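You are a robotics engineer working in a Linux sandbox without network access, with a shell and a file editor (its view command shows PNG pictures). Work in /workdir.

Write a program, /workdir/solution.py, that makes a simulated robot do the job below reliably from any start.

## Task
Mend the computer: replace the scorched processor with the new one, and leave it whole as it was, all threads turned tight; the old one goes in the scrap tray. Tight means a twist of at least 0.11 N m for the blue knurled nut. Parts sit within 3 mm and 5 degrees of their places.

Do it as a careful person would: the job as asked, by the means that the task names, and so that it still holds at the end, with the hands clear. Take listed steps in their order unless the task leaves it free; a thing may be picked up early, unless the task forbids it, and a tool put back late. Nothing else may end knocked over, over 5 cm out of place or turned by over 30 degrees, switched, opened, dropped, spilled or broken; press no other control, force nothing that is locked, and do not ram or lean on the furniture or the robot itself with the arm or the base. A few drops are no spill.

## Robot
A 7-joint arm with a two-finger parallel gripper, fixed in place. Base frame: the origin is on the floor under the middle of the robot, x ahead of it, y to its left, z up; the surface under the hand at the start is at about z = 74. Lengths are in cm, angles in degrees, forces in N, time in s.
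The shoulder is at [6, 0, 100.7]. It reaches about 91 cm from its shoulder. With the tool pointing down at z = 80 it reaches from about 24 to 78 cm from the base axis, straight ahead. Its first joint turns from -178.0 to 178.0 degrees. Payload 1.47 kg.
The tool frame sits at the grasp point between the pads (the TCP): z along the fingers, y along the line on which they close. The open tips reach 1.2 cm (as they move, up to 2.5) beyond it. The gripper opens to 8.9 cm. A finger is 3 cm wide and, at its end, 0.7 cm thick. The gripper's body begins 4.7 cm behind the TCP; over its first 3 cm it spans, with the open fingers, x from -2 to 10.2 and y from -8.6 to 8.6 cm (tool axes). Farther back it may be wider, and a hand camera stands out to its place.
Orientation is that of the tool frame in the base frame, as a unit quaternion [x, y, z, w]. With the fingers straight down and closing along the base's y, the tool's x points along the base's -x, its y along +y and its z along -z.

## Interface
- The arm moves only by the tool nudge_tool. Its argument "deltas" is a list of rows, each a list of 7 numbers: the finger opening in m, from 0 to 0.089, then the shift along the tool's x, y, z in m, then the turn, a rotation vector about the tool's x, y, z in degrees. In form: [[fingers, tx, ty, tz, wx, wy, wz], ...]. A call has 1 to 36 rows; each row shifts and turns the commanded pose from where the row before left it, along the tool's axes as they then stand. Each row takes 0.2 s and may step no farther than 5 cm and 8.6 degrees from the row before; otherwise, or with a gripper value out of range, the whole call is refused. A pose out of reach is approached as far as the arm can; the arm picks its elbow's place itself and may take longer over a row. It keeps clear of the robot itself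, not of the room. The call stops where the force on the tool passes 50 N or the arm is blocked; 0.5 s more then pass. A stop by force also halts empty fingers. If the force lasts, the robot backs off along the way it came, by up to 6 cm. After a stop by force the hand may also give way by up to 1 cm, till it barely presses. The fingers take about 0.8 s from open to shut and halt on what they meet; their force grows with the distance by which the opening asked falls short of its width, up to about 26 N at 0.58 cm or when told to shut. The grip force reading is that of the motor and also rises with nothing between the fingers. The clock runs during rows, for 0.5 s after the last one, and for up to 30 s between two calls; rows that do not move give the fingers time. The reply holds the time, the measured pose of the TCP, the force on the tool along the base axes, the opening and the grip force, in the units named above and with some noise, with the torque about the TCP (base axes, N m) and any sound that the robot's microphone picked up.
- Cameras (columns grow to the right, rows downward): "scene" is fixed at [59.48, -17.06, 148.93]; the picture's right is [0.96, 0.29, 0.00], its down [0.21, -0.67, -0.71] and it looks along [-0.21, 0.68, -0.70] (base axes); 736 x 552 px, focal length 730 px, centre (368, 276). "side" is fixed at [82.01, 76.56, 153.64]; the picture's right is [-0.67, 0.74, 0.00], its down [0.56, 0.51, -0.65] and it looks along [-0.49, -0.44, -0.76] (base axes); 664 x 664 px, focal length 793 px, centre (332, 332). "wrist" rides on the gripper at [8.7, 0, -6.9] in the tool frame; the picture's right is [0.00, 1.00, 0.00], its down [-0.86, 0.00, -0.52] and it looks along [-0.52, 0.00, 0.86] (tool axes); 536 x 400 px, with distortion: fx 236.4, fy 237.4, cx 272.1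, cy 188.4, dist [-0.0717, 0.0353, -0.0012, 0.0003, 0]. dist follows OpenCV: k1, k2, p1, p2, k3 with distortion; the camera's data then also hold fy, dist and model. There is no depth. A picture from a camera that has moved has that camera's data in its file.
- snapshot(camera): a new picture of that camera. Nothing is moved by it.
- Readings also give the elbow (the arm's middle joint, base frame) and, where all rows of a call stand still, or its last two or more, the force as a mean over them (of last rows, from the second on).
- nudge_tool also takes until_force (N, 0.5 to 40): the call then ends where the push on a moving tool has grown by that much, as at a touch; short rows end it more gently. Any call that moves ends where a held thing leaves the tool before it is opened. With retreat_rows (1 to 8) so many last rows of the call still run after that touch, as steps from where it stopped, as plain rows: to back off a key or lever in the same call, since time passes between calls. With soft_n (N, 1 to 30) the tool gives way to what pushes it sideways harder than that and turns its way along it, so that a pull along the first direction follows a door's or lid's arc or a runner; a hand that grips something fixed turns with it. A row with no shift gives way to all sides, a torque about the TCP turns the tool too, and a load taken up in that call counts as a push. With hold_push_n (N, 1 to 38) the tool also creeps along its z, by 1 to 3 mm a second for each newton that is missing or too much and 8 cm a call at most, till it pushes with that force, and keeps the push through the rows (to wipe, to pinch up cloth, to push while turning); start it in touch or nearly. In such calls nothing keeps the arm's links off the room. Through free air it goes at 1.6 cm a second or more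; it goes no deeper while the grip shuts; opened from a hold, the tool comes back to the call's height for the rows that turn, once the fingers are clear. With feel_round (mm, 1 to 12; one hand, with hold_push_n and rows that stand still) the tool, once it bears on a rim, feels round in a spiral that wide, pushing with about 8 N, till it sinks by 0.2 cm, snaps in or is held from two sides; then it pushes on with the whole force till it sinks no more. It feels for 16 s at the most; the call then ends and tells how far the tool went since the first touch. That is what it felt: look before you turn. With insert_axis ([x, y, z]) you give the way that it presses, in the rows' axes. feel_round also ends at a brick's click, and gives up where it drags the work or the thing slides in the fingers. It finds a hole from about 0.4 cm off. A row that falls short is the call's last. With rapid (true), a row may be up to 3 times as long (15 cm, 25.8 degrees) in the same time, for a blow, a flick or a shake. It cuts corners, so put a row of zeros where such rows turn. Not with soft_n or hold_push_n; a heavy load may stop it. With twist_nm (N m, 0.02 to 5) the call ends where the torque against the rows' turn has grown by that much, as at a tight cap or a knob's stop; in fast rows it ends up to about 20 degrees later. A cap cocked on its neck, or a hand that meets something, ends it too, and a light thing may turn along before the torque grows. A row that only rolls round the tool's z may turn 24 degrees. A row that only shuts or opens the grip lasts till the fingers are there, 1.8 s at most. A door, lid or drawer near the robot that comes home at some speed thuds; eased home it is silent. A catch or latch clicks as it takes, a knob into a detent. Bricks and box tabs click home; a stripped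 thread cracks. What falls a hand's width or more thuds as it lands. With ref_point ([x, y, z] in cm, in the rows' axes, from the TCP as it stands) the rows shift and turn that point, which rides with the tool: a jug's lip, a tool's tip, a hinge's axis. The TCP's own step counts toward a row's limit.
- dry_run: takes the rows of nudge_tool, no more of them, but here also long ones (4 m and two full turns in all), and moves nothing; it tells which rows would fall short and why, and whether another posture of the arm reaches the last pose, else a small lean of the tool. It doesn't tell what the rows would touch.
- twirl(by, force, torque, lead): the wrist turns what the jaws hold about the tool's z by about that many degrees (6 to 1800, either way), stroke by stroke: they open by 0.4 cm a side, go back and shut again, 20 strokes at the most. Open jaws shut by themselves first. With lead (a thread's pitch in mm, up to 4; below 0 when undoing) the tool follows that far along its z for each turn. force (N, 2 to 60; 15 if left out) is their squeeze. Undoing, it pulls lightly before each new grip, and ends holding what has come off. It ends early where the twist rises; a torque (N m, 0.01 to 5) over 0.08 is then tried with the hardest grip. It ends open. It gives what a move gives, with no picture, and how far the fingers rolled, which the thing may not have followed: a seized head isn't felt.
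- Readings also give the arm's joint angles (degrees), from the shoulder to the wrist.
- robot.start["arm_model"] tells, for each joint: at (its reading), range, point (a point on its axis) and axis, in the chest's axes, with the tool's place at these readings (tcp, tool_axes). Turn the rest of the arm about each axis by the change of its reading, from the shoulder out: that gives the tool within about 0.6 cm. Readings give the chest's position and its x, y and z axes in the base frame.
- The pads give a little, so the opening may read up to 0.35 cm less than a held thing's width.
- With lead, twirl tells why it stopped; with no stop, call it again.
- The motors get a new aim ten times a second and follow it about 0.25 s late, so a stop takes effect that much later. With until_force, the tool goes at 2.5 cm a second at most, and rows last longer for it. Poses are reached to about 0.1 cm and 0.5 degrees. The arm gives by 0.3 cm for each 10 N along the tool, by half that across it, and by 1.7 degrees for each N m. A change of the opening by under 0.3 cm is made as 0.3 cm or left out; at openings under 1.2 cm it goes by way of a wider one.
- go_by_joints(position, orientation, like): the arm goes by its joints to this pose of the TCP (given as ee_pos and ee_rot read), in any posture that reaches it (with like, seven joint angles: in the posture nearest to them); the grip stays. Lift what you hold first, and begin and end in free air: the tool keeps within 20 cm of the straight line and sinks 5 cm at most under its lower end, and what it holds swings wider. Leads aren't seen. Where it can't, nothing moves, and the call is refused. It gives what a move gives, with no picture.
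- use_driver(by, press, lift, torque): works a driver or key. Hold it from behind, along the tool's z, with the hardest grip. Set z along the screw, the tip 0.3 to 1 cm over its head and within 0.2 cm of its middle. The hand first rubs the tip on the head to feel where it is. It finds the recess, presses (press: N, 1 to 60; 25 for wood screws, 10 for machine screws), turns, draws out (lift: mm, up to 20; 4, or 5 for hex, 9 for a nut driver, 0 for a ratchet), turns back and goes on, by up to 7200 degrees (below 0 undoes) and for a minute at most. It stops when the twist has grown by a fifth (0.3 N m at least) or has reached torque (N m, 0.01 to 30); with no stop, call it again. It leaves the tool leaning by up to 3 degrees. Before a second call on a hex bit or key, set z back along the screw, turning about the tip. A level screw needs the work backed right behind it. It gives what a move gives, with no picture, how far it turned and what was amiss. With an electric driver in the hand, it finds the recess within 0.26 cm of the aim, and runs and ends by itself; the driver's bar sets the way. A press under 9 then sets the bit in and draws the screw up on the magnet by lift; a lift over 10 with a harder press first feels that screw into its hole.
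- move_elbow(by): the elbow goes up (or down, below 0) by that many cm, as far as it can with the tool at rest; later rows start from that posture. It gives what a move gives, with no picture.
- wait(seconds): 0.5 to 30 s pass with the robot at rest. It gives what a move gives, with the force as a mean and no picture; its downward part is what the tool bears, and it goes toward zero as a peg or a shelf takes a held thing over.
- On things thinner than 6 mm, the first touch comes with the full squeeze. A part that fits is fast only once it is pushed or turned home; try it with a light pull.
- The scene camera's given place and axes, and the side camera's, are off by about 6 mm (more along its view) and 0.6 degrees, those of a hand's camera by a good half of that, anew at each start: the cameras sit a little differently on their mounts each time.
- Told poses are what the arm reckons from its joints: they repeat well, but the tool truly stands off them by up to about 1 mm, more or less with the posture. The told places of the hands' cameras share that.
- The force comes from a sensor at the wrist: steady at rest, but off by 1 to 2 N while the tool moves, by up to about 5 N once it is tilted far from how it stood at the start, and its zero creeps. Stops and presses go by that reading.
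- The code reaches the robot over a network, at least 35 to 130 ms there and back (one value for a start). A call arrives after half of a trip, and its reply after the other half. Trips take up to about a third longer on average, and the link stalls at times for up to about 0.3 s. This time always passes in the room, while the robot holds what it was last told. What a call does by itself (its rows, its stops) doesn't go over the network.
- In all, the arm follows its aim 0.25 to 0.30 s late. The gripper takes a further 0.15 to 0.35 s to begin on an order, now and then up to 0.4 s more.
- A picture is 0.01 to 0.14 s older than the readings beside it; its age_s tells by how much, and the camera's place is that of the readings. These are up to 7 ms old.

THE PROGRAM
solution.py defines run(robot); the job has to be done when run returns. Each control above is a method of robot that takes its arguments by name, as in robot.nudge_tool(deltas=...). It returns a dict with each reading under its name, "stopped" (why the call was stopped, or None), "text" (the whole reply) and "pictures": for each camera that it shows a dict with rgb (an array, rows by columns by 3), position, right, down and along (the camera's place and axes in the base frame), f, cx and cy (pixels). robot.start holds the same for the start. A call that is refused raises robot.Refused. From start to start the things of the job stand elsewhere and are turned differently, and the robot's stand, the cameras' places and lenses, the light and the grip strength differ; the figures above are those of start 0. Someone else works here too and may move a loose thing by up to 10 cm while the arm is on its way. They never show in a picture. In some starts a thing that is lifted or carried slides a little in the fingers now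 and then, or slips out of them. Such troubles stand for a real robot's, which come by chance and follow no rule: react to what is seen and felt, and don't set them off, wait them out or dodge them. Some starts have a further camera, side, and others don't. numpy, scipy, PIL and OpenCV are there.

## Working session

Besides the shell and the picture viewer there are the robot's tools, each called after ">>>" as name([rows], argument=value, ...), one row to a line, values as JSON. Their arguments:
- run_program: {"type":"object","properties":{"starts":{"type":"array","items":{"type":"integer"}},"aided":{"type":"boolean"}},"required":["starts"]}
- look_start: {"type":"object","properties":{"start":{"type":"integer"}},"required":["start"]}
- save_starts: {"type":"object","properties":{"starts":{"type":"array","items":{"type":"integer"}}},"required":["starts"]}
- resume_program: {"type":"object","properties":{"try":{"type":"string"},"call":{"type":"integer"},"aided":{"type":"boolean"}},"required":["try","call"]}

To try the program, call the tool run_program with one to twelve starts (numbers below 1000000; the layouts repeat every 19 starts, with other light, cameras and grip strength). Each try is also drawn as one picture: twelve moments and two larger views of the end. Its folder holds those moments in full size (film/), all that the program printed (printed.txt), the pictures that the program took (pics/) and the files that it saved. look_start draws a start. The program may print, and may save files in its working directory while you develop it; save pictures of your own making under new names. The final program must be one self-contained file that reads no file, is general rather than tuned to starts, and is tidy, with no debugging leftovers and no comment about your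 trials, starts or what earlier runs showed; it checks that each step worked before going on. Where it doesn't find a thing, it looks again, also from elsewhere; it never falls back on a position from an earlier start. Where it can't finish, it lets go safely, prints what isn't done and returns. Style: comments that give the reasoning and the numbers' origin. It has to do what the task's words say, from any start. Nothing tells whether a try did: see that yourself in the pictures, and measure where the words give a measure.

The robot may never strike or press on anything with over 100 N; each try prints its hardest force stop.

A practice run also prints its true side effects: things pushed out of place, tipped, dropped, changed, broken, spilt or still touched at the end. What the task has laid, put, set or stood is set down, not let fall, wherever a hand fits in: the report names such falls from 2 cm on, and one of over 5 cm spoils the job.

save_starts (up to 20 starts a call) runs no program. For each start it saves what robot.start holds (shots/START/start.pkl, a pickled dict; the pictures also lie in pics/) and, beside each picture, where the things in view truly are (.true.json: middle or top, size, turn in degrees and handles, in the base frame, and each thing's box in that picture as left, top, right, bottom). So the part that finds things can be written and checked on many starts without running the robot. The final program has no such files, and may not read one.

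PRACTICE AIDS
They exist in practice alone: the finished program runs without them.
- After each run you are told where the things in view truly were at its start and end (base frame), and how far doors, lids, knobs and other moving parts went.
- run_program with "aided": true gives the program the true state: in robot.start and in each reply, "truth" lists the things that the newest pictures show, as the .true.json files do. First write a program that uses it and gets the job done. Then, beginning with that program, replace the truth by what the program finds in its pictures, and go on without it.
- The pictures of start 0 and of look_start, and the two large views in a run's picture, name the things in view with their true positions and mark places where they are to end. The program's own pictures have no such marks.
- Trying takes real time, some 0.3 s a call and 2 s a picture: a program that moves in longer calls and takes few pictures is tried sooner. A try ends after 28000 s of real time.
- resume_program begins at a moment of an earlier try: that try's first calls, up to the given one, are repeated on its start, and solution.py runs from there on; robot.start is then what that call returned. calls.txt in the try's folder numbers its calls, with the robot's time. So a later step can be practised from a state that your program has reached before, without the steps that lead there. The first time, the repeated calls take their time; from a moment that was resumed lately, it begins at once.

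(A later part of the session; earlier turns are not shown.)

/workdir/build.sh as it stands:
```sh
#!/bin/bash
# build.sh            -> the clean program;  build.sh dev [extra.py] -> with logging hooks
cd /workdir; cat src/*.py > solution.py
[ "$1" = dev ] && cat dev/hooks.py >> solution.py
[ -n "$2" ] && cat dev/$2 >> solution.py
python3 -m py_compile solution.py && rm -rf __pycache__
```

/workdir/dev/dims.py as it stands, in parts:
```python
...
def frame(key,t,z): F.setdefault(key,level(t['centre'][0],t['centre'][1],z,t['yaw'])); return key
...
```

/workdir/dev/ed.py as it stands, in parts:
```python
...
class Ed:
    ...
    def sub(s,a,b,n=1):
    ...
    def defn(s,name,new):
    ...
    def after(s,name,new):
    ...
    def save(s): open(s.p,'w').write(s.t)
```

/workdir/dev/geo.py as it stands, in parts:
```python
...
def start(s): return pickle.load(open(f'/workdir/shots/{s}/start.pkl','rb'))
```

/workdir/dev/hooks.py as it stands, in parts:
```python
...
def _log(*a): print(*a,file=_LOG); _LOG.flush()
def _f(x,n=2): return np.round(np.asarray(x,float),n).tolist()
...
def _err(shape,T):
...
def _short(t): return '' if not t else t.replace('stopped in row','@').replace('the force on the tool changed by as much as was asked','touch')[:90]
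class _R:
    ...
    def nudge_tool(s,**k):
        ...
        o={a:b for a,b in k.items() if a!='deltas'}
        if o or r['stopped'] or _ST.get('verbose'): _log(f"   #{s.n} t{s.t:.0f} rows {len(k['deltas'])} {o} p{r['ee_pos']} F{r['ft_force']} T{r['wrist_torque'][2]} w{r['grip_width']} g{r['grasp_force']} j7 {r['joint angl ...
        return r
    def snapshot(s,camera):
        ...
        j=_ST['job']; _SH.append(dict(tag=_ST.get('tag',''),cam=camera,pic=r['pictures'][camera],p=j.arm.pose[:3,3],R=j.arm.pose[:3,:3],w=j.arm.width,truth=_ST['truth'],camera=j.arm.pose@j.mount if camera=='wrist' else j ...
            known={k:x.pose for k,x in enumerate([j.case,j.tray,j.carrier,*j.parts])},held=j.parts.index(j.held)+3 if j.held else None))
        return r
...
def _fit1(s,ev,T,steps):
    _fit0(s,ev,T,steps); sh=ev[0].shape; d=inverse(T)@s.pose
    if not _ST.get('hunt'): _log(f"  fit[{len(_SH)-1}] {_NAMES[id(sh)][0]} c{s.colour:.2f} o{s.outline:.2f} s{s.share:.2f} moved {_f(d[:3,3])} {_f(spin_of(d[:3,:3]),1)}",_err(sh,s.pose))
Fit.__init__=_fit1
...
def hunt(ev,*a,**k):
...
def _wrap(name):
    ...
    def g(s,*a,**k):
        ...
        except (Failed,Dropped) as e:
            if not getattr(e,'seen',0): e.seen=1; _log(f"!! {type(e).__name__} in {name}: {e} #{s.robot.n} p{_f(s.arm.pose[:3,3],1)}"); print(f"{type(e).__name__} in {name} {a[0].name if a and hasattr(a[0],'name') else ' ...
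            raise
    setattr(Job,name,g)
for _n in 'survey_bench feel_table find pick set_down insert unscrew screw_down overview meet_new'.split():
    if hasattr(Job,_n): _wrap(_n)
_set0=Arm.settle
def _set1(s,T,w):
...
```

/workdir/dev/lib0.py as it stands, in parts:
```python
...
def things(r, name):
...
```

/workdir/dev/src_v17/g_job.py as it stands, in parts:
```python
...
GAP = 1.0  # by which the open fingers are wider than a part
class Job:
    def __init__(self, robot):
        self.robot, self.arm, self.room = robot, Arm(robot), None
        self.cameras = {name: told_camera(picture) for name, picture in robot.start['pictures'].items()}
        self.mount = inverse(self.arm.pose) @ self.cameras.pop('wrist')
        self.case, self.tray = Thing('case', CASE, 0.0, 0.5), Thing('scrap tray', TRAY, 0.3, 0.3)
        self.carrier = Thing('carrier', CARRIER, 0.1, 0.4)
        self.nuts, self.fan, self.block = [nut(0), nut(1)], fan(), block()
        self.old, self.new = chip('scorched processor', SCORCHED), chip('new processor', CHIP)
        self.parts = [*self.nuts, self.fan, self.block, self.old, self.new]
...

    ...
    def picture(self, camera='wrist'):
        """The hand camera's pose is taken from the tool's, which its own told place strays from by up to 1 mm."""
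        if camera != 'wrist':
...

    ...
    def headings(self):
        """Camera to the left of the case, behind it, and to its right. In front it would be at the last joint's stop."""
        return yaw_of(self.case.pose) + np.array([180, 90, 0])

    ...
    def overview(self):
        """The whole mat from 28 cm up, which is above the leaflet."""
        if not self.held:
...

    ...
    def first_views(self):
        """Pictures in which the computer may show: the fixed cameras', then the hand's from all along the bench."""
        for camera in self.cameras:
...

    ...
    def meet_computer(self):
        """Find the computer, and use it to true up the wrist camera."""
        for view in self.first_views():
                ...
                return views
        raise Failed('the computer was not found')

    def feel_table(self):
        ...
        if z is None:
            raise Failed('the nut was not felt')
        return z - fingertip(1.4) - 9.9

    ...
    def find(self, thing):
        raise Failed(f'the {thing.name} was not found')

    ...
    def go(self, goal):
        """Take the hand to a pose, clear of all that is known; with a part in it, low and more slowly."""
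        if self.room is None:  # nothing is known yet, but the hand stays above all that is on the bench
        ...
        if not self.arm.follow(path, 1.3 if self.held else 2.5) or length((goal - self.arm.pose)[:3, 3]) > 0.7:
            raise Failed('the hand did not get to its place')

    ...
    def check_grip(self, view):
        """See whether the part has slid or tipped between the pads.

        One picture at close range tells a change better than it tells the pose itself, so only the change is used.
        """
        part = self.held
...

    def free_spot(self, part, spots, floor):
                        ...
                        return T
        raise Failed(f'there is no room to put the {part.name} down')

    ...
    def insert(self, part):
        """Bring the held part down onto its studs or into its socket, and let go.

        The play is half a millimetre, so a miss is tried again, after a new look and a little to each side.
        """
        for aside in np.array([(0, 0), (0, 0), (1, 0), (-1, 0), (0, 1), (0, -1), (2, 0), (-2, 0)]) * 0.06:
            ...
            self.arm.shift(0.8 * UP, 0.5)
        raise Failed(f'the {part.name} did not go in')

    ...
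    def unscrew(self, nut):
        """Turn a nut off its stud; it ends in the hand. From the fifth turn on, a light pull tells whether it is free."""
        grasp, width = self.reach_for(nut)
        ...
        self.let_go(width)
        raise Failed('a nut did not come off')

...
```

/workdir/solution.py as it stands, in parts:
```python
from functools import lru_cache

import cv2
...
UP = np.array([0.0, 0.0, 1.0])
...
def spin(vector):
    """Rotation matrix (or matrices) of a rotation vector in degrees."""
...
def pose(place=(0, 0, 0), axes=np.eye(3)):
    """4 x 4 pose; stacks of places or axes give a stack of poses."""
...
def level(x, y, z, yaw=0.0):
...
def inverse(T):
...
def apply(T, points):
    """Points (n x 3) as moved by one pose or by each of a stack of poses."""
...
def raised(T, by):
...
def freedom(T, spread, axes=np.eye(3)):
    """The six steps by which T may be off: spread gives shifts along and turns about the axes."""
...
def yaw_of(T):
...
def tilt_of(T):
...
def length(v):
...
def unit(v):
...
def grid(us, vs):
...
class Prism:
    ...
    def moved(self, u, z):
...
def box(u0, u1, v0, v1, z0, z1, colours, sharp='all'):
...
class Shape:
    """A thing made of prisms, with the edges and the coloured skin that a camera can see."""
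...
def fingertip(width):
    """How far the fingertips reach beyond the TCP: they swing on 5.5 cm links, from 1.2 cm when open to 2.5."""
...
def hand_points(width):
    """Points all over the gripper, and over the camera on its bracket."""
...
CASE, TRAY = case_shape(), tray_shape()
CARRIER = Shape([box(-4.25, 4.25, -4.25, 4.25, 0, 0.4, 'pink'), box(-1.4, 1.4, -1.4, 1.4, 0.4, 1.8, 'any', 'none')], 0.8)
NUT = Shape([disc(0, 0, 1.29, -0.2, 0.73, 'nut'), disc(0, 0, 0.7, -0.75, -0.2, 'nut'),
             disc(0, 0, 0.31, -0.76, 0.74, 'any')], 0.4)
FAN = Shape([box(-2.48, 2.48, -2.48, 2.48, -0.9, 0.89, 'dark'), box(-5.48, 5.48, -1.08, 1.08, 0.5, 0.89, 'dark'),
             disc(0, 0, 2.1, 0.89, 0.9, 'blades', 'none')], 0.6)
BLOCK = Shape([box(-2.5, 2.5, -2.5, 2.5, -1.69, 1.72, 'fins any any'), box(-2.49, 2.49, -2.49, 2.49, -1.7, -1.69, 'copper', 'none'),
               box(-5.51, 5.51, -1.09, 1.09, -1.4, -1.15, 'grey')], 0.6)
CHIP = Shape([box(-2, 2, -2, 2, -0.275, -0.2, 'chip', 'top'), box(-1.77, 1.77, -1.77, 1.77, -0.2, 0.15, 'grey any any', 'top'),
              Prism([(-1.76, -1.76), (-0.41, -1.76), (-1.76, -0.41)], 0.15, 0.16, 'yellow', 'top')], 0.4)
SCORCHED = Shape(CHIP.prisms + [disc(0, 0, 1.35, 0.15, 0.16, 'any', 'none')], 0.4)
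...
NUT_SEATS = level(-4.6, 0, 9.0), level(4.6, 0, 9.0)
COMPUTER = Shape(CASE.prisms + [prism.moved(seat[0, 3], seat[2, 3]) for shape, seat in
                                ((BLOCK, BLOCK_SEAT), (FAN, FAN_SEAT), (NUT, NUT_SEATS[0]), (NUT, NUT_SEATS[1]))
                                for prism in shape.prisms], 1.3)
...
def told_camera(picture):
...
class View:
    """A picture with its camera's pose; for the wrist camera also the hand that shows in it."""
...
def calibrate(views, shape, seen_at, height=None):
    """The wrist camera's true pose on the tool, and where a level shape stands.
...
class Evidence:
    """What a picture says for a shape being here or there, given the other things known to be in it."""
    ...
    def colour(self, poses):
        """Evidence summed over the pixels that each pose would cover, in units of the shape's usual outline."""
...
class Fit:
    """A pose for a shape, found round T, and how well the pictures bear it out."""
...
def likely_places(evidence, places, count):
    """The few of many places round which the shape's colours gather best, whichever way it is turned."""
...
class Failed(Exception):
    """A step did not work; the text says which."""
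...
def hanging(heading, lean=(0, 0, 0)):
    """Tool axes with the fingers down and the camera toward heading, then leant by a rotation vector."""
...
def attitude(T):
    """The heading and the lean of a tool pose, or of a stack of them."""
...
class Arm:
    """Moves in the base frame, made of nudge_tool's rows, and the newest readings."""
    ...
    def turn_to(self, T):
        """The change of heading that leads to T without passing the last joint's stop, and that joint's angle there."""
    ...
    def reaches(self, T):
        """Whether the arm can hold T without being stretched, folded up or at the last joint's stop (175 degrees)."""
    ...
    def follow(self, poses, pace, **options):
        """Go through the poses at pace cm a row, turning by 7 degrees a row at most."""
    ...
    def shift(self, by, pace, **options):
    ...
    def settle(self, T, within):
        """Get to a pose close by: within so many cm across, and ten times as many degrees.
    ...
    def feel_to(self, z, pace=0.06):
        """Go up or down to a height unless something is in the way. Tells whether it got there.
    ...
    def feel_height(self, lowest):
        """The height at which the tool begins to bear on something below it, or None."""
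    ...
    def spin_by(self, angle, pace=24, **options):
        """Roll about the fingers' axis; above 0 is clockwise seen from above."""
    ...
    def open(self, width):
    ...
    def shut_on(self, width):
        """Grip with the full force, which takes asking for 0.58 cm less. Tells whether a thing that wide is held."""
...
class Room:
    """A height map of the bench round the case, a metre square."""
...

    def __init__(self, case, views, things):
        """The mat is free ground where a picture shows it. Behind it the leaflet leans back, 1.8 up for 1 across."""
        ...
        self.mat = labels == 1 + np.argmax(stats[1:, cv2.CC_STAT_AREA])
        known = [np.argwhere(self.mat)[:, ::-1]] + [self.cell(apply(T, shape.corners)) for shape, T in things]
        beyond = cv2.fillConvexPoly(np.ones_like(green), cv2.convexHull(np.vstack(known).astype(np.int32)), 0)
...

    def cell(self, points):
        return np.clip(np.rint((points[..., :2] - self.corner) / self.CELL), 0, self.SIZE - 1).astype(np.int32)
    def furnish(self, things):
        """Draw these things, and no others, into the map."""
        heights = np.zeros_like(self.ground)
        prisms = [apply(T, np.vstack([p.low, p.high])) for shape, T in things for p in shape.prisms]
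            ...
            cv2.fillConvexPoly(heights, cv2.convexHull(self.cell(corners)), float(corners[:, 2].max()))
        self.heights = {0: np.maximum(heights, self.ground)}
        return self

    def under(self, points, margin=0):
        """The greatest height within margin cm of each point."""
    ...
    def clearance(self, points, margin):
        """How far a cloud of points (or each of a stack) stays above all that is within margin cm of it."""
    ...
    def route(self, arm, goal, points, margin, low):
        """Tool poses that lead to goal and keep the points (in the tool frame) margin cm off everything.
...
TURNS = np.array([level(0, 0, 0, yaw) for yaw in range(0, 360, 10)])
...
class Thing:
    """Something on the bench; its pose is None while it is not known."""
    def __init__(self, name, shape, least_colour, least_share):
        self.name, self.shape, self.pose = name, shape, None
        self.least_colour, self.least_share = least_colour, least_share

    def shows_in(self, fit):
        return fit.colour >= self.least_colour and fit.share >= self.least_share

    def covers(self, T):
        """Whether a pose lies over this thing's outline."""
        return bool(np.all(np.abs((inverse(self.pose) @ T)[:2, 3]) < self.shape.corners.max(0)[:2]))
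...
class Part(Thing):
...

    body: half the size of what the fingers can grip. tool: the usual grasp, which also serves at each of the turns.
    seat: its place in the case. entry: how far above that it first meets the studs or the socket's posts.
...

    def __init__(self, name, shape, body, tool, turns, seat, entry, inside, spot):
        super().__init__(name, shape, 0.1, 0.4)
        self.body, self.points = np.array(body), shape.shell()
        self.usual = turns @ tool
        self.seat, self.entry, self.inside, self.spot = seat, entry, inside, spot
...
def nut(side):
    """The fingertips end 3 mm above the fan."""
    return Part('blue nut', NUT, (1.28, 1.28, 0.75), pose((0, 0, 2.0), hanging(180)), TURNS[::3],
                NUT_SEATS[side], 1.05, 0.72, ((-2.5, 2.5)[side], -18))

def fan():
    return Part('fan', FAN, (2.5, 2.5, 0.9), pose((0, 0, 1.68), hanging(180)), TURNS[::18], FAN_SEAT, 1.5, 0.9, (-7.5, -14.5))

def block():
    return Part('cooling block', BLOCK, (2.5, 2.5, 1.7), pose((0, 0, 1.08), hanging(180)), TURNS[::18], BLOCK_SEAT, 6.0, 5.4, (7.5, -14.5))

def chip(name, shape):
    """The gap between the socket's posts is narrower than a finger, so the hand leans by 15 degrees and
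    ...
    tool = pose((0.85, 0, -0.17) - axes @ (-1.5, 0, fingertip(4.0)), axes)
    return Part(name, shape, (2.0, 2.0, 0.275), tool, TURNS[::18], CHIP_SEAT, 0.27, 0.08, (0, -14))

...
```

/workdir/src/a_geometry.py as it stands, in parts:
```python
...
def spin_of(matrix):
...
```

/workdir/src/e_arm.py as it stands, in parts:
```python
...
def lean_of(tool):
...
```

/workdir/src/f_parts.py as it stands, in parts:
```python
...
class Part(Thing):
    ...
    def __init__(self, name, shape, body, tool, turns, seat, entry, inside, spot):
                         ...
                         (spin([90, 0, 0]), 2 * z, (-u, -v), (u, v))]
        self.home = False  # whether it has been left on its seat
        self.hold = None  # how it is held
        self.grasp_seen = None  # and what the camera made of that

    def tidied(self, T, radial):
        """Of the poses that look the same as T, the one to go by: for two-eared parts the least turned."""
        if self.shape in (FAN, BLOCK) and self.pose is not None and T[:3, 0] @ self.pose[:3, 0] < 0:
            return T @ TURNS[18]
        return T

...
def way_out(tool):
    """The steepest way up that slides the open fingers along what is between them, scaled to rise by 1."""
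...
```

```bash
cd /workdir && cat > src/g_bench.py <<'EOF'


# ---------------------------------------------------------------- the bench

TABLE = 74.0  # as told; it is felt more exactly before any work
HIGH = 16  # above the table the TCP is clear of all on the mat, even of a part that stands on end in the case
MAT = Shape([box(-50, 50, -50, 50, -0.1, 0, 'mat')])


class Bench:
    """Where the things are, and how to get about among them."""

    def __init__(self, robot):
        self.robot, self.arm = robot, Arm(robot)
        self.cameras = {name: told_camera(picture) for name, picture in robot.start['pictures'].items()}
        self.mount = inverse(self.arm.pose) @ self.cameras.pop('wrist')
        self.case, self.tray = Thing('case', CASE, 0.0, 0.5), Thing('scrap tray', TRAY, 0.3, 0.3)
        self.carrier = Thing('carrier', CARRIER, 0.0, 0.4)
        self.nuts, self.fan, self.block = [Nut(0), Nut(1)], fan(), block()
        self.old, self.new = chip('scorched processor', SCORCHED), chip('new processor', CHIP)
        self.old.rests = self.old.rests[[0, 3]]  # in the tray it may lie either way up
        self.parts = [*self.nuts, self.fan, self.block, self.old, self.new]
        self.things = [self.case, self.tray, self.carrier, *self.parts]
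        self.frame = None  # the case's first pose, which is square to the mat
        self.room = self.held = None

    # ------------------------------------------------------------ moving

    def known(self, *but):
        return [(thing.shape, thing.pose) for thing in self.things if not thing.lost and thing not in but]

    def hand(self):
        """Points all over the hand and what it holds."""
        points = hand_points(round(self.arm.width, 1))
        return np.vstack([points, apply(inverse(self.held.hold.tool), self.held.points)]) if self.held else points

    def go(self, goal):
        """Take the hand to a pose, clear of all that is known; with a part in it, low and more slowly."""
        if self.room is None:  # nothing is known yet, but the hand stays above all that is on the bench
            heading, s = attitude(self.arm.pose)[0], np.linspace(0, 1, 25)
            path = pose(self.arm.pose[:3, 3] + np.outer(s, (goal - self.arm.pose)[:3, 3]), hanging(heading + s * self.arm.turn_to(goal)[0]))
        else:
            room = self.room.furnish(self.known(self.held))
            path = room.route(self.arm, goal, self.hand(), 1.1 if self.held else 1.5, self.held is not None)
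        if not self.arm.follow(path, 1.3 if self.held else 2.5) or length((goal - self.arm.pose)[:3, 3]) > 0.7:
            raise Failed('the hand did not get to its place')

    def above(self, point, z, heading):
        """A pose for looking down on a point: higher if need be, and drawn in toward the shoulder if out of reach."""
        inward = unit((self.arm.shoulder - point) * (1, 1, 0))
        poses = pose(np.r_[point[:2], z] + np.outer([0, -3, -6, *range(2, 30, 2), -9, -12], inward), hanging(heading))
        if self.room:
            poses[:, 2, 3] += np.maximum(1.6 - self.room.furnish(self.known()).clearance(apply(poses, self.hand()), 1.5), 0)
        return poses[np.argmax(self.arm.reaches(poses))]

    @property
    def headings(self):
        """Camera to the left of the case, behind it, and to its right. In front it would be at the last joint's stop."""
        return yaw_of(self.frame) + np.array([180, 90, 0])

    # ------------------------------------------------------------ seeing

    def picture(self, camera='wrist'):
        """The hand camera's pose is taken from the tool's, which its own told place strays from by up to 1 mm."""
        if camera != 'wrist':
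            return View(self.robot.snapshot(camera=camera)['pictures'][camera], self.cameras[camera])
        self.arm.rest()
        tool = self.arm.pose
        if self.held:
            self.held.pose = tool @ inverse(self.held.hold.tool)
        return View(self.robot.snapshot(camera=camera)['pictures'][camera], tool @ self.mount, tool, self.arm.width)

    def views_of(self, point, z):
        """Pictures from three sides, beginning with the side that the camera is nearer to."""
        self.arm.open(8.89)
        first, last = (abs(self.arm.turn_to(pose(point, hanging(heading)))[0]) for heading in self.headings[::2])
        views = []
        for heading in self.headings[::1 if first < last else -1]:
            self.go(self.above(point, z, heading))
            views.append(self.picture())
        return views

    def overview(self):
        """The whole mat from 28 cm up, which is above the leaflet."""
        self.go(self.above(self.frame[:3, 3], self.frame[2, 3] + 28, self.headings[1]))
        self.arm.open(8.89)
        return self.picture()

    def evidence(self, thing, views):
        others = self.known(thing) + [(MAT, pose(self.frame[:3, 3]))]
        return [Evidence(view, thing.shape, others) for view in views]

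    def note(self, thing, T):
        """Note where a thing is; what lies in or on it has gone along."""
        if thing.pose is not None and thing not in self.parts:
            for part in self.parts:
                if part.pose is not None and part is not self.held and thing.covers(part.pose):
                    part.pose = T @ inverse(thing.pose) @ part.pose
        thing.pose, thing.lost = thing.tidied(T, self.frame), False

    def look(self, thing, views, spread=(0.3, 0.3, 0, 0, 0, 3)):
        """Bring a thing's pose up to date. Tells whether it was seen about where it should be; if not, it is lost."""
        fit = Fit(self.evidence(thing, views), thing.pose, freedom(thing.pose, spread))
        if thing.shows_in(fit):
            self.note(thing, fit.pose)
        else:
            thing.lost = True
        return not thing.lost

    def has_moved(self, thing, view):
        """Whether a picture shows a thing somewhere else, or its place empty. One that is hidden has not moved."""
        evidence = self.evidence(thing, [view])
        fit = Fit(evidence, thing.pose, freedom(thing.pose, (0.6, 0.6, 0, 0, 0, 4)))
        if thing.shows_in(fit):
            return length((fit.pose - thing.pose)[:3, 3]) > 0.6
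        return evidence[0].colour(thing.pose[None])[0] < -0.1

    def check_bench(self):
        """Look over the bench, and find whatever has fallen or has been moved."""
        view = self.overview()
        for thing in self.things:
            if thing.lost or (not thing.home and self.has_moved(thing, view)):
                self.find(thing)

    # ------------------------------------------------------------ searching

    def places(self, centre, radius, spacing):
        offsets = grid(*[np.arange(-radius, radius + 0.1, spacing)] * 2)
        offsets = offsets[length(offsets) <= radius]
        return np.c_[offsets + centre[:2], np.zeros(len(offsets))]

    def haunts(self, thing, centre, radius):
        """Where a thing's middle may be: on the mat or near it, and a part also on top of the other things."""
        room, places = self.room.furnish(self.known(thing)), self.places(centre, radius, 0.8)
        places = places[room.near_mat(places)]
        places[:, 2] = room.under(places) + thing.body[2] if thing in self.parts else room.table + 1
        return places

    def search(self, thing, views, centre, radius):
        """The best fit of a thing round a point, however it lies."""
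        evidence, places = self.evidence(thing, views), self.haunts(thing, centre, radius)
        if thing not in self.parts:
            return hunt(evidence, places, raised(TURNS, -1), (0.7, 0.7, 0, 0, 0, 4), 3, 4)[0]
        upright = hunt(evidence, places, TURNS, (0.7, 0.7, 0.1, 1, 1, 4), 3, 3)[0]
        places = np.vstack([places + height * UP for height in (0, 1.5, 3.5, 6)])
        turns = (TURNS[:, None] @ pose(axes=thing.rests[:, :3, :3])).reshape(-1, 4, 4)
        return max(upright, hunt(evidence, places, turns, (0.7, 0.7, 0.8, 15, 15, 6), 3, 8)[0], key=lambda fit: fit.score)

    def leads(self, thing):
        """Where to look for a thing: where it was last, where its colours show from afar, then all over the mat."""
        if thing.pose is not None:
            yield thing.pose[:3, 3]
        for look in (self.overview, lambda: self.picture('scene')):
            yield from likely_places(self.evidence(thing, [look()]), self.haunts(thing, self.frame[:3, 3], 42), 2)
        yield from apply(self.frame, [(u, v, 0) for v in (-13, 5) for u in (-20, 0, 20)])

    def find(self, thing):
        last, thing.lost = thing.pose, True
        for point in self.leads(thing):
            fit = self.search(thing, self.views_of(point, self.room.table + HIGH), point, 14)
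            if fit.colour > thing.least_colour - 0.1:
                self.note(thing, fit.pose)
                if self.examine(thing):
                    return
                if last is not None:
                    self.note(thing, last)
                thing.lost = True
        raise Failed(f'the {thing.name} was not found')

    def examine(self, thing):
        """Take a close look at a thing from three sides. Tells whether it is there.

        A part is also tried upside down and by quarter turns, in which only its colours and its ears differ.
        """
        point = thing.pose[:3, 3]
        views = self.views_of(point, point[2] + 7 if thing in self.parts else self.room.table + HIGH)
        if thing not in self.parts:
            return self.look(thing, views)
        evidence = self.evidence(thing, views)
        variants = [thing.pose @ turn @ pose(axes=spin([roll, 0, 0])) for roll in (0, 180) for turn in TURNS[::9]]
        fit = max((Fit(evidence, T, freedom(T, (0.3, 0.3, 0.3, 5, 5, 5))) for T in variants), key=lambda fit: fit.score)
        if thing.shows_in(fit):
            self.note(thing, fit.pose)
            thing.pose = self.laid_flat(thing)
        return thing.shows_in(fit)

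    def laid_flat(self, part):
        """A part's pose, set right if it is within the pictures' error of lying flat on what is under it."""
        room, T = self.room.furnish(self.known(part)), part.pose
        rest = part.rests[np.argmax(part.rests[:, 2, :3] @ T[2, :3])]
        off = T @ inverse(rest)
        flat = level(*T[:2, 3], room.under(T[:3, 3]), yaw_of(off)) @ rest
        if tilt_of(off) < 7 and abs(flat[2, 3] - T[2, 3]) < 0.25 and room.clearance(apply(flat, part.points), 0) > -0.1:
            return flat
        return T

    # ------------------------------------------------------------ the first look

    def first_views(self):
        """Pictures in which the computer may show: the fixed cameras', then the hand's from all along the bench."""
        for camera in self.cameras:
            yield self.picture(camera)
        for bearing in self.arm.bearing(self.arm.pose) + np.array([0, -30, -60, 30, 60]):
            self.go(pose(apply(level(*self.arm.shoulder[:2], TABLE, bearing), [(48, 0, 34)])[0], hanging(bearing)))
            yield self.picture()

    def spot_computer(self, view):
        places = self.places(self.arm.shoulder, 80, 1.5) + (TABLE + 2.5) * UP
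        fit = hunt([Evidence(view, COMPUTER, [])], places, raised(TURNS, -2.5), (1, 1, 0.3, 0, 0, 4))[0]
        return fit.pose if fit.share > 0.6 and fit.outline > 0.5 else None

    def meet_computer(self):
        """Find the computer, and use it to true up the wrist camera."""
        for view in self.first_views():
            self.frame = self.spot_computer(view)
            if self.frame is None:
                continue
            views, seen_at = [], []
            for u, v, z, side in ((0, 0, 28, 1), (5, 0, 15, 2), (0, -4, 16, 1), (-6, 0, 15, 0)):
                self.go(self.above(apply(self.frame, [(u, v, 0)])[0], self.frame[2, 3] + z, self.headings[side]))
                views.append(self.picture())
                fit = Fit([Evidence(views[-1], COMPUTER, [])], self.frame, freedom(self.frame, (0.7, 0.7, 0.5, 0.7, 0.7, 1.5)))
                if fit.share < 0.55:
                    break
                seen_at.append(fit.pose)
                self.frame = level(*fit.pose[:3, 3], yaw_of(fit.pose))
            else:
                self.frame = calibrate(views, COMPUTER, seen_at)[1]
                self.mount, self.frame = calibrate(views, COMPUTER, seen_at, self.feel_table())
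                for view in views:
                    view.camera = view.tool @ self.mount
                return views
        raise Failed('the computer was not found')

    def feel_table(self):
        """The table's height as the arm reckons it: the fingertips first bear on a nut 9.9 cm above it."""
        top = self.frame @ NUT_SEATS[0] @ pose((0, 0, 0.75 + fingertip(1.4)), hanging(180))
        self.arm.open(1.4)
        self.arm.follow([raised(top, 1.2)], 1.5)
        z = self.arm.feel_height(top[2, 3] - 1.2)
        self.arm.shift(3 * UP, 1.5)
        if z is None:
            raise Failed('the nut was not felt')
        return z - fingertip(1.4) - 9.9

    def survey(self):
        """Get to know the bench. The computer also trues up the scene camera."""
        views = self.meet_computer()
        self.note(self.case, self.frame)
        for part in self.parts[:-1]:
            self.note(part, self.frame @ part.seat)
            part.home = True
        scene = self.picture('scene')
        fit = Fit([Evidence(scene, COMPUTER, [])], self.frame, freedom(self.frame, (1, 1, 0.3, 0.3, 0.3, 1)))
        self.cameras['scene'] = scene.camera = self.frame @ inverse(fit.pose) @ scene.camera
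        self.room = Room(self.frame, views + [scene])
        for thing in (self.tray, self.carrier):
            fit = self.search(thing, views[:1], self.frame[:3, 3], 40)
            self.note(thing, fit.pose) if thing.shows_in(fit) else self.find(thing)
        self.new.pose = raised(self.carrier.pose, 2.08)  # on the carrier's foam, which is the first place to look
EOF
git -C /workdir status >/dev/null 2>&1; rm src/g_job.py; cat > src/h_job.py <<'EOF'


# ---------------------------------------------------------------- the job

PITCH = 0.08  # of the studs' thread; a nut sits on a little over six turns of it
STROKE = 240  # what the last joint turns at a time, 55 degrees short of each stop
TIGHT = 0.11  # N m, as asked


class Job(Bench):
    def __init__(self, robot):
        super().__init__(robot)
        self.rng = np.random.default_rng(0)
        self.tight = False

    # ------------------------------------------------------------ taking up and putting down

    def planner(self, part):
        return Planner(self.arm, self.room.furnish(self.known(part)), part, self.rng)

    def hold_for(self, part):
        planner = self.planner(part)
        return planner.usual_hold(part.pose, self.headings[0]) or planner.any_hold(part.pose)

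    def pick(self, part, hold):
        """Grip a part, after a last look at it from just above, and lift it free."""
        if hold is None:
            part.lost = True
            raise Failed(f'the {part.name} cannot be gripped where it lies')
        way = way_out(part.pose @ hold.tool)
        self.arm.open(hold.width + GAP)
        self.go(pose(4.5 * way) @ part.pose @ hold.tool)
        if not self.look(part, [self.picture()]):
            raise Failed(f'the {part.name} is not where it was')
        tool = part.pose @ hold.tool
        self.arm.settle(pose((2 * part.body[2] + 0.3 if hold.usual else 4.5) * way) @ tool, 0.05)
        if not (self.arm.feel_to(tool[2, 3], 0.25, way) and self.arm.shut_on(hold.width)):
            part.lost = True
            raise Failed(f'the fingers missed the {part.name}')
        # The fingers push the part to the middle, but leave it as high and as far along as it was.
        self.take(part, hold._replace(tool=hold.tool @ pose((inverse(tool) @ self.arm.pose)[:3, 3] * (1, 0, 1))))
        self.lift()

    def take(self, part, hold):
        self.held, part.hold, part.home = part, hold, False
        part.grasp_seen = self.see_grasp(self.picture(), hold.tool, 1)

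    def lift(self):
        """Draw the held part straight up, off the studs or out of the socket; 10 N would not lift the case."""
        points = apply(self.arm.pose @ inverse(self.held.hold.tool), self.held.points)
        rise = 0.4 - self.room.furnish(self.known(self.held)).clearance(points, 0.15)
        if rise > 0.05 and not self.arm.shift(rise * UP, 0.5, until_force=10):
            raise Failed(f'the {self.held.name} is stuck')

    def let_go(self):
        """Open the fingers and draw them off."""
        if self.held:
            self.held.pose, self.held = self.arm.pose @ inverse(self.held.hold.tool), None
        if self.arm.asked < self.arm.width - 0.2 or self.arm.held_width:
            self.arm.open(min(self.arm.width + GAP, 8.89))
        self.arm.shift(4.5 * way_out(self.arm.pose), 1.0)

    def see_grasp(self, view, tool, doubt):
        """The tool's pose in the held part's frame as a picture has it, or None."""
        part, T = self.held, view.tool @ inverse(tool)
        spread = np.array([0.15 * doubt, 0.04, 0.3 * doubt, 0.5, 2 * doubt ** 2, 0.7])
        fit = Fit(self.evidence(part, [view]), T, freedom(T, spread, view.tool[:3, :3]))
        return inverse(fit.pose) @ view.tool if part.shows_in(fit) else None

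    def check_grip(self, view):
        """See whether the part has slid or tipped between the pads.

        One picture at close range tells a change better than it tells the pose itself, so only the change is used.
        """
        part = self.held
        if part.grasp_seen is None:
            return
        for doubt in (1, 2.5):
            seen = self.see_grasp(view, part.grasp_seen, doubt)
            if seen is not None:
                change = seen @ inverse(part.grasp_seen)
                if length(change[:3, 3]) > 0.2 or tilt_of(change) > 2.5:
                    part.hold, part.grasp_seen = part.hold._replace(tool=change @ part.hold.tool), seen
                    part.pose = view.tool @ inverse(part.hold.tool)
                return

    def spot_for(self, part, point, radius, floor):
        """Where to let the held part go: as near to a point as there is room, and turned as little as may be."""
        spots, planner = self.places(point, radius, 1.0), self.planner(part)
        spots = spots[np.argsort(length((spots - point)[:, :2]))]
        yaw = yaw_of(self.arm.pose @ inverse(part.hold.rest @ part.hold.tool))
        options = list(islice(planner.free_spots(spots, floor, yaw), 1 if part.hold.usual or part is self.old else 12))
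        if not options:
            raise Failed(f'there is no room to put the {part.name} down')
        return next((T for T in options[:-1] if planner.leads_on(T)), options[-1])

    def set_down(self, part, T, into=None):
        """Lower the held part till it bears on a level floor, let go, and see how it lies."""
        self.go(raised(T @ part.hold.tool, 1.3))
        view = self.picture()
        self.check_grip(view)
        if into and self.has_moved(into, view):
            into.lost = True
            raise Failed(f'the {into.name} has been moved')
        tool = T @ part.hold.tool
        self.arm.follow([raised(tool, 1.2)], 0.5)
        self.arm.feel_to(tool[2, 3] - 0.6, 0.08)
        self.let_go()
        self.note(part, T)
        part.lost = not (part.hold.usual and self.look(part, [self.picture()]))

    def lay_aside(self, part):
        self.set_down(part, self.spot_for(part, apply(self.frame, [(*part.spot, 0)])[0], 18, self.room.table))

    def check_case(self, views):
        if not self.look(self.case, views, (0.2, 0.2, 0, 0, 0, 1)):
            raise Failed('the case is not where it was')

    def insert(self, part):
        """Bring the held part down onto its studs or into its socket, and let go.

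        The play is half a millimetre, so a miss is tried again, after a new look and a little to each side.
        """
        self.go(raised(self.case.pose @ part.seat @ part.hold.tool, part.entry + 1.2))
        for aside in np.array([(0, 0), (0, 0), (1, 0), (-1, 0), (0, 1), (0, -1)]) * 0.07:
            view = self.picture()
            self.check_grip(view)
            self.check_case([view])
            T = self.case.pose @ level(*aside, 0) @ part.seat @ part.hold.tool
            self.arm.settle(raised(T, part.entry + 0.3), 0.025)
            if self.arm.feel_to(T[2, 3] + part.inside):
                if part.inside > 1:
                    self.arm.feel_to(T[2, 3] + 0.4, 0.3)
                self.arm.feel_to(T[2, 3] - 0.3)
                self.held, part.home, part.pose = None, True, self.case.pose @ part.seat
                return
            self.arm.shift((T[2, 3] + part.entry + 1.2 - self.arm.z) * UP, 0.5)
        raise Failed(f'the {part.name} did not go in')

    def sits_right(self, part):
        """Whether a close look shows a part on its seat, well within the 3 mm and 5 degrees that are allowed."""
        seen = self.examine(part)
        off = inverse(self.case.pose @ part.seat) @ part.pose
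        part.pose = self.case.pose @ part.seat
        return seen and length(off[:3, 3]) < 0.25 and tilt_of(off) < 3.5 and (part in self.nuts or abs(yaw_of(off)) < 4)

    # ------------------------------------------------------------ threads

    def straddle(self, nut):
        """Bring the open fingers round a nut on its stud. Gives the TCP's place for that nut when it is tight."""
        self.arm.open(2 * nut.body[1] + GAP)
        self.go(raised(self.case.pose @ nut.seat @ nut.usual[0], 4.5))
        self.check_case([self.picture()])
        T = self.case.pose @ nut.seat @ nut.usual[0]
        self.arm.settle(raised(T, 2.3), 0.05)
        if not self.arm.feel_to(T[2, 3] + 0.2, 0.25):
            raise Failed('something is in the way of the fingers')
        return T[:3, 3]

    def regrip(self, nut, roll, place):
        """Open, turn the last joint back to an angle, and grip the nut anew. Gives the torque reading without load."""
        self.arm.open(2 * nut.body[1] + GAP)
        self.arm.spin_by(roll - self.arm.roll)
        self.arm.follow([pose(place, hanging(attitude(self.arm.pose)[0]))], 1)
        idle = self.arm.twist
        if not self.arm.shut_on(2 * nut.body[1]):
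            nut.home, nut.lost = False, True
            raise Failed('a nut is not on its stud')
        return idle

    def unscrew(self, nut):
        """Turn a nut off its stud; it ends in the hand. From the fifth turn on, a light pull tells whether it is free."""
        self.tight, place = False, self.straddle(nut)
        for stroke in range(15):
            self.regrip(nut, STROKE / 2, place + min(stroke, 9) * STROKE / 360 * PITCH * UP)
            self.arm.spin_by(-STROKE)
            if stroke >= 7 and self.arm.feel_to(self.arm.z + 0.5, 0.1):
                self.take(nut, Hold(nut.usual[0], 2 * nut.body[1], nut.rests[0], True))
                self.lift()
                return
        raise Failed('a nut did not come off')

    def run_on(self, nut):
        """Turn a nut from the start of its thread to just short of the fan, which one nut alone would tip."""
        place = (self.case.pose @ nut.seat @ nut.usual[0])[:3, 3]
        for stroke in range(9):
            self.regrip(nut, -STROKE / 2, place + (0.5 - stroke * STROKE / 360 * PITCH) * UP)
            self.arm.shift(-0.05 * UP, 1)  # about 1.5 N, for the thread to catch
            if not self.arm.spin_by(STROKE, twist_nm=0.12):
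                break

    def twist_home(self, nut):
        """Turn a nut by two strokes at most. Tells whether it has taken a twist of a quarter more than is asked.

        Once it bears, the twist grows by 0.01 N m a degree, so the last of it is made in small steps and read at rest.
        """
        place, most = self.straddle(nut), 0
        for _ in range(2):
            idle = self.regrip(nut, -STROKE / 2, place)
            if not self.arm.spin_by(STROKE, 7, twist_nm=0.09):
                for _ in range(8):
                    self.arm.spin_by(4)
                    most = max(most, self.arm.twist - idle)
                    if most > 1.6 * TIGHT:
                        break
                if most > 1.25 * TIGHT:
                    break
        self.let_go()
        return most > 1.25 * TIGHT

    # ------------------------------------------------------------ the steps

    def take_out(self, part, hold=None):
        """Take a part from where it is: the scorched processor to the tray, any other to the mat."""
        if part.home and part in self.nuts:
            self.unscrew(part)
        else:
            self.pick(part, hold or self.hold_for(part))
        if part is self.old:
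            self.set_down(part, self.spot_for(part, self.tray.pose[:3, 3], 4, self.room.table + 0.4), self.tray)
        else:
            self.lay_aside(part)

    def put_in(self, part):
        """Fit a part, once the one that it covers is seen to sit right. One that lies badly is first laid straight."""
        fitted = [other for other in (self.new, self.block, self.fan, *self.nuts) if other.home]
        if fitted and fitted[-1] not in self.nuts and not self.sits_right(fitted[-1]):
            fitted[-1].lost = True
            raise Failed(f'the {fitted[-1].name} does not sit right')
        hold = self.hold_for(part)
        if hold is None or not hold.usual:
            self.take_out(part, hold)
            return
        self.pick(part, hold)
        self.insert(part)
        if part in self.nuts:
            self.run_on(part)
        self.let_go()

    def tighten(self):
        """Tighten the nuts in turn, till each has held its twist after the other's last turning; then look at them."""
        held = 0
        for nut in self.nuts * 8:
            held = held + 1 if self.twist_home(nut) else 0
            if held == 3:
                break
        for nut in self.nuts:
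            if not self.sits_right(nut):
                self.take_out(nut)
                raise Failed('a nut did not go all the way down')
        if held < 3:
            raise Failed('the nuts did not get tight')
        self.tight = True

    @property
    def scrapped(self):
        old = self.old
        return (not old.lost and not self.tray.lost and old is not self.held
                and self.tray.covers(old.pose) and old.pose[2, 3] < self.room.table + 2.3)

    def left_to_do(self):
        return ([] if self.scrapped else ['put the scorched processor in the scrap tray']) + \
            [f'fit the {part.name}' for part in (self.new, self.block, self.fan, *self.nuts) if not part.home] + \
            ([] if self.tight else ['tighten the nuts'])

    def advance(self):
        """Do the next step, going by how things lie.

        What has fallen into the case comes out first; if the stack is in the way of that, the stack comes off.
        """
        for part in self.parts:
            part.home &= not part.lost
        self.check_bench()
        strays = [part for part in self.parts if not part.home and self.case.covers(part.pose)]
        for part in strays:
            hold = self.hold_for(part)
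            if hold:
                self.take_out(part, hold)
                return
        fitted = [part for part in (*self.nuts, self.fan, self.block) if part.home]
        missing = [part for part in (self.new, self.block, self.fan, *self.nuts) if not part.home]
        if fitted and (strays or self.old.home):
            self.take_out(fitted[0])
        elif strays or not self.scrapped:
            self.take_out((strays + [self.old])[0])
        elif missing:
            self.put_in(missing[0])
        elif not self.tight:
            self.tighten()
        else:
            self.done = True

    def free_hand(self):
        """After a mishap: lay down what is still held, if need be right below, and rise clear of what may have fallen."""
        part = self.held
        if part:
            try:
                if self.arm.held_width:
                    self.lift()
                    self.lay_aside(part)
            except Failed:
                if self.arm.held_width:
                    with suppress(Failed):
                        self.arm.feel_to(self.room.table, 0.15)
            part.lost = part.lost or self.held is not None
        self.let_go()
        self.arm.shift(max(TABLE + HIGH - self.arm.z, 0) * UP, 1.5)

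    def mend(self):
        """The job has a dozen steps; a mishap costs a few more. Six mishaps in a row end it."""
        mishaps, self.done = 0, False
        for _ in range(60):
            try:
                self.advance() if self.room else self.survey()
                mishaps = 0
            except Failed as mishap:
                print(f'Mishap: {mishap}.')
                mishaps += 1
                with suppress(Failed):
                    self.free_hand()
            if self.done or mishaps == 6:
                break


def run(robot):
    job = Job(robot)
    job.mend()
    left = job.left_to_do()
    print('Not done: ' + '; '.join(left) + '.' if left else 'Done: the new processor is in, and both nuts are tight.')
EOF
cd dev && cat > /tmp/e.py <<'EOF'
from ed import Ed
Ed('a').sub("from functools import lru_cache\n","from contextlib import suppress\nfrom functools import lru_cache\n").save()
f=Ed('f')
f.sub('''        self.least_colour, self.least_share = least_colour, least_share
''','''        self.least_colour, self.least_share = least_colour, least_share
        self.home = False  # whether it has been left on a seat in the case

    def tidied(self, T, frame):
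        """Of the poses that look the same as T, the one to go by."""
        return T
''')
f.sub("        self.home = False  # whether it has been left on its seat\n","")
f.sub('''    def tidied(self, T, radial):
        """Of the poses that look the same as T, the one to go by: for two-eared parts the least turned."""''','''    def tidied(self, T, frame):
        """A two-eared part is taken to have turned as little as may be."""''')
f.sub('''    def tidied(self, T, radial):
        """Its u is made level, to turn it upright about; where that leaves a choice, u points away from the robot."""
        axis = T[:3, 2]
        u = unit(np.cross(UP, axis) if abs(axis[2]) < 0.98 else radial - (radial @ axis) * axis)
''','''    def tidied(self, T, frame):
        """Its u is the level axis to turn it upright about; upside down, the one that lets the hand lean along the mat."""
        axis = T[:3, 2]
        u = np.cross(UP, axis) if abs(axis[2]) < 0.98 else frame[:3, int(axis[2] < 0)]
        u = unit(u - (u @ axis) * axis)
''')
f.sub("tool, turns, seat","tool, seat").sub("self.usual = turns @ tool","self.usual = TURNS[::18] @ tool").sub("which also serves at each of the turns","which also serves half a turn round")
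f.sub(" TURNS[::3],\n                         NUT"," NUT").sub(" TURNS[::18], FAN"," FAN").sub(" TURNS[::18], BLOCK"," BLOCK").sub(" TURNS[::18], CHIP"," CHIP")
f.save()
e=Ed('e')
e.sub("def __init__(self, case, views, things):","def __init__(self, case, views):")
a=e.t.index("        known = [np.argwhere(self.mat)"); b=e.t.index("    def cell(self, points):")
e.t=e.t[:a]+'''        hull = cv2.convexHull(np.argwhere(self.mat)[:, ::-1].astype(np.int32))
        self.beyond = cv2.fillConvexPoly(np.ones_like(green), hull, 0)
        self.near = self.CELL * cv2.distanceTransform(self.beyond, cv2.DIST_L2, 5) < 8
        self.behind = (apply(inverse(case), points)[:, 1] > 0).reshape(green.shape)
        self.heights = None

'''+e.t[b:]
e.sub("heights = np.zeros_like(self.ground)","heights = np.zeros(self.mat.shape, np.float32)")
e.sub('''        self.heights = {0: np.maximum(heights, self.ground)}
''','''        off_mat = self.CELL * cv2.distanceTransform(self.beyond * (heights == 0), cv2.DIST_L2, 5)
        self.heights = {0: np.maximum(heights, np.float32(self.table + self.behind * np.minimum(1.8 * off_mat, 27)))}
''')
e.after('on_mat','''
    def near_mat(self, points):
        cell = self.cell(points)
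        return self.near[cell[..., 1], cell[..., 0]]
''')
e.save()
h=Ed('dev/hooks.py')
h.sub("known={k:x.pose for k,x","lost=[k for k,x in enumerate(j.things) if x.lost],known={k:x.pose for k,x")
h.sub("'survey_bench feel_table find pick set_down insert unscrew screw_down overview meet_new'","'survey feel_table find examine pick set_down insert unscrew run_on twist_home overview free_hand sits_right'")
h.sub("if o or r['stopped'] or _ST.get('verbose'):","if o or r['stopped'] or _ST.get('verbose') or (_ST.get('tag')=='twist_home' and k['deltas'][0][6]==4) or 'sound' in r['text'] or 'hear' in r['text']:")
h.sub("_short(r['stopped']))","_short(r['stopped']),*[l for l in r['text'].split('\\n') if 'sound' in l or 'hear' in l])")
h.sub("print(f\"{type(e).__name__} in {name} {a[0].name if a and hasattr(a[0],'name') else ''}: {e}\")","print(f\"[{name} {a[0].name if a and hasattr(a[0],'name') else ''} #{s.robot.n}]\",end=' ')")
h.sub("_set0=Arm.settle",'''_any0=Planner.any_hold
def _any1(s,T):
    t=_tm.time(); h=_any0(s,T); _log(f"  any_hold tilt {tilt_of(T):.0f} ->", h and f"w{h.width} rest tilt {tilt_of(h.rest):.0f} z {h.rest[2,3]:.2f} lean up {lean_of(T@h.tool):.0f} down {lean_of(h.rest@h.tool):.0f} tip {_f(apply(h.tool,[(0,0,fingertip(h.width))])[0])}",'%.1fs'%(_tm.time()-t)); return h
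Planner.any_hold=_any1
_set0=Arm.settle''')
h.save()
EOF
PYTHONPATH=. python3 /tmp/e.py && cd .. && ./build.sh dev && grep -n "Nut\b\|super().__init__('blue" solution.py | head
```

```text
934:class Nut(Part):
938:        super().__init__('blue nut', NUT, (1.28, 1.28, 0.75), pose((0, 0, 2.0), hanging(180)), NUT_SEATS[side], 1.05, 0.72, ((-2.5, 2.5)[side], -18))
1065:        self.nuts, self.fan, self.block = [Nut(0), Nut(1)], fan(), block()
```

```bash
cd /workdir/dev && cat > /tmp/e.py <<'EOF'
from ed import Ed
g=Ed('g')
g.sub('''                if self.examine(thing):
                    return
''','''                if self.examine(thing, self.close_views(thing)):
                    thing.pose = self.laid_flat(thing) if thing in self.parts else thing.pose
                    return
''')
g.defn('examine','''
    def close_views(self, thing):
        point = thing.pose[:3, 3]
        return self.views_of(point, point[2] + 7 if thing in self.parts else self.room.table + HIGH)

    def examine(self, thing, views):
        """Fit a thing to close views. Tells whether it is there.

        A part is also tried upside down and by quarter turns, in which only its colours and its ears differ.
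        """
        if thing not in self.parts:
            return self.look(thing, views)
        evidence = self.evidence(thing, views)
        variants = [thing.pose @ turn @ pose(axes=spin([roll, 0, 0])) for roll in (0, 180) for turn in TURNS[::9]]
        fit = max((Fit(evidence, T, freedom(T, (0.3, 0.3, 0.3, 5, 5, 5))) for T in variants), key=lambda fit: fit.score)
        if thing.shows_in(fit):
            self.note(thing, fit.pose)
        return thing.shows_in(fit)
''')
g.save()
h=Ed('h')
h.sub('''        seen = self.examine(part)
''','''        views = self.close_views(part)
        self.check_case(views)
        seen = self.examine(part, views)
''')
h.sub('''        options = list(islice(planner.free_spots(spots, floor, yaw), 1 if part.hold.usual or part is self.old else 12))
''','''        simple = part.hold.usual or part is self.old
        options = list(islice(planner.free_spots(spots, floor, yaw), 1 if simple else 12))
''')
h.sub("return next((T for T in options[:-1] if planner.leads_on(T)), options[-1])","return next((T for T in options if simple or planner.leads_on(T)), options[0])")
h.sub("        self.tight = False\n\n    # ---","        self.tight = self.done = False\n\n    # ---")
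h.sub("mishaps, self.done = 0, False","mishaps = 0")
h.save()
k=Ed('dev/hooks.py')
k.sub("    if not _ST.get('hunt'): _log(","    if _ST.get('ex') is not None: _ST['ex'].append(s)\n    elif not _ST.get('hunt'): _log(")
k.sub("_set0=Arm.settle",'''_ex0=Bench.examine
def _ex1(s,thing,views):
    _ST['ex']=F=[]; T=thing.pose; r=_ex0(s,thing,views); _ST['ex']=None; F.sort(key=lambda f:-f.score); f=F[0]; d=inverse(T)@thing.pose
    _log(f"  exam[{len(_SH)-1}] {thing.name} {r} c{f.colour:.2f} o{f.outline:.2f} s{f.share:.2f} scores {_f([x.score for x in F])} moved {_f(d[:3,3])} {_f(spin_of(d[:3,:3]),1)} z {f.pose[2,3]:.2f} tilt {tilt_of(f.pose):.0f}",_err(thing.shape,f.pose)); return r
Bench.examine=_ex1
_set0=Arm.settle''')
k.sub("find examine pick","find pick")
k.save()
EOF
PYTHONPATH=. python3 /tmp/e.py && cd .. && ./build.sh dev
```

```text
(no output)
```

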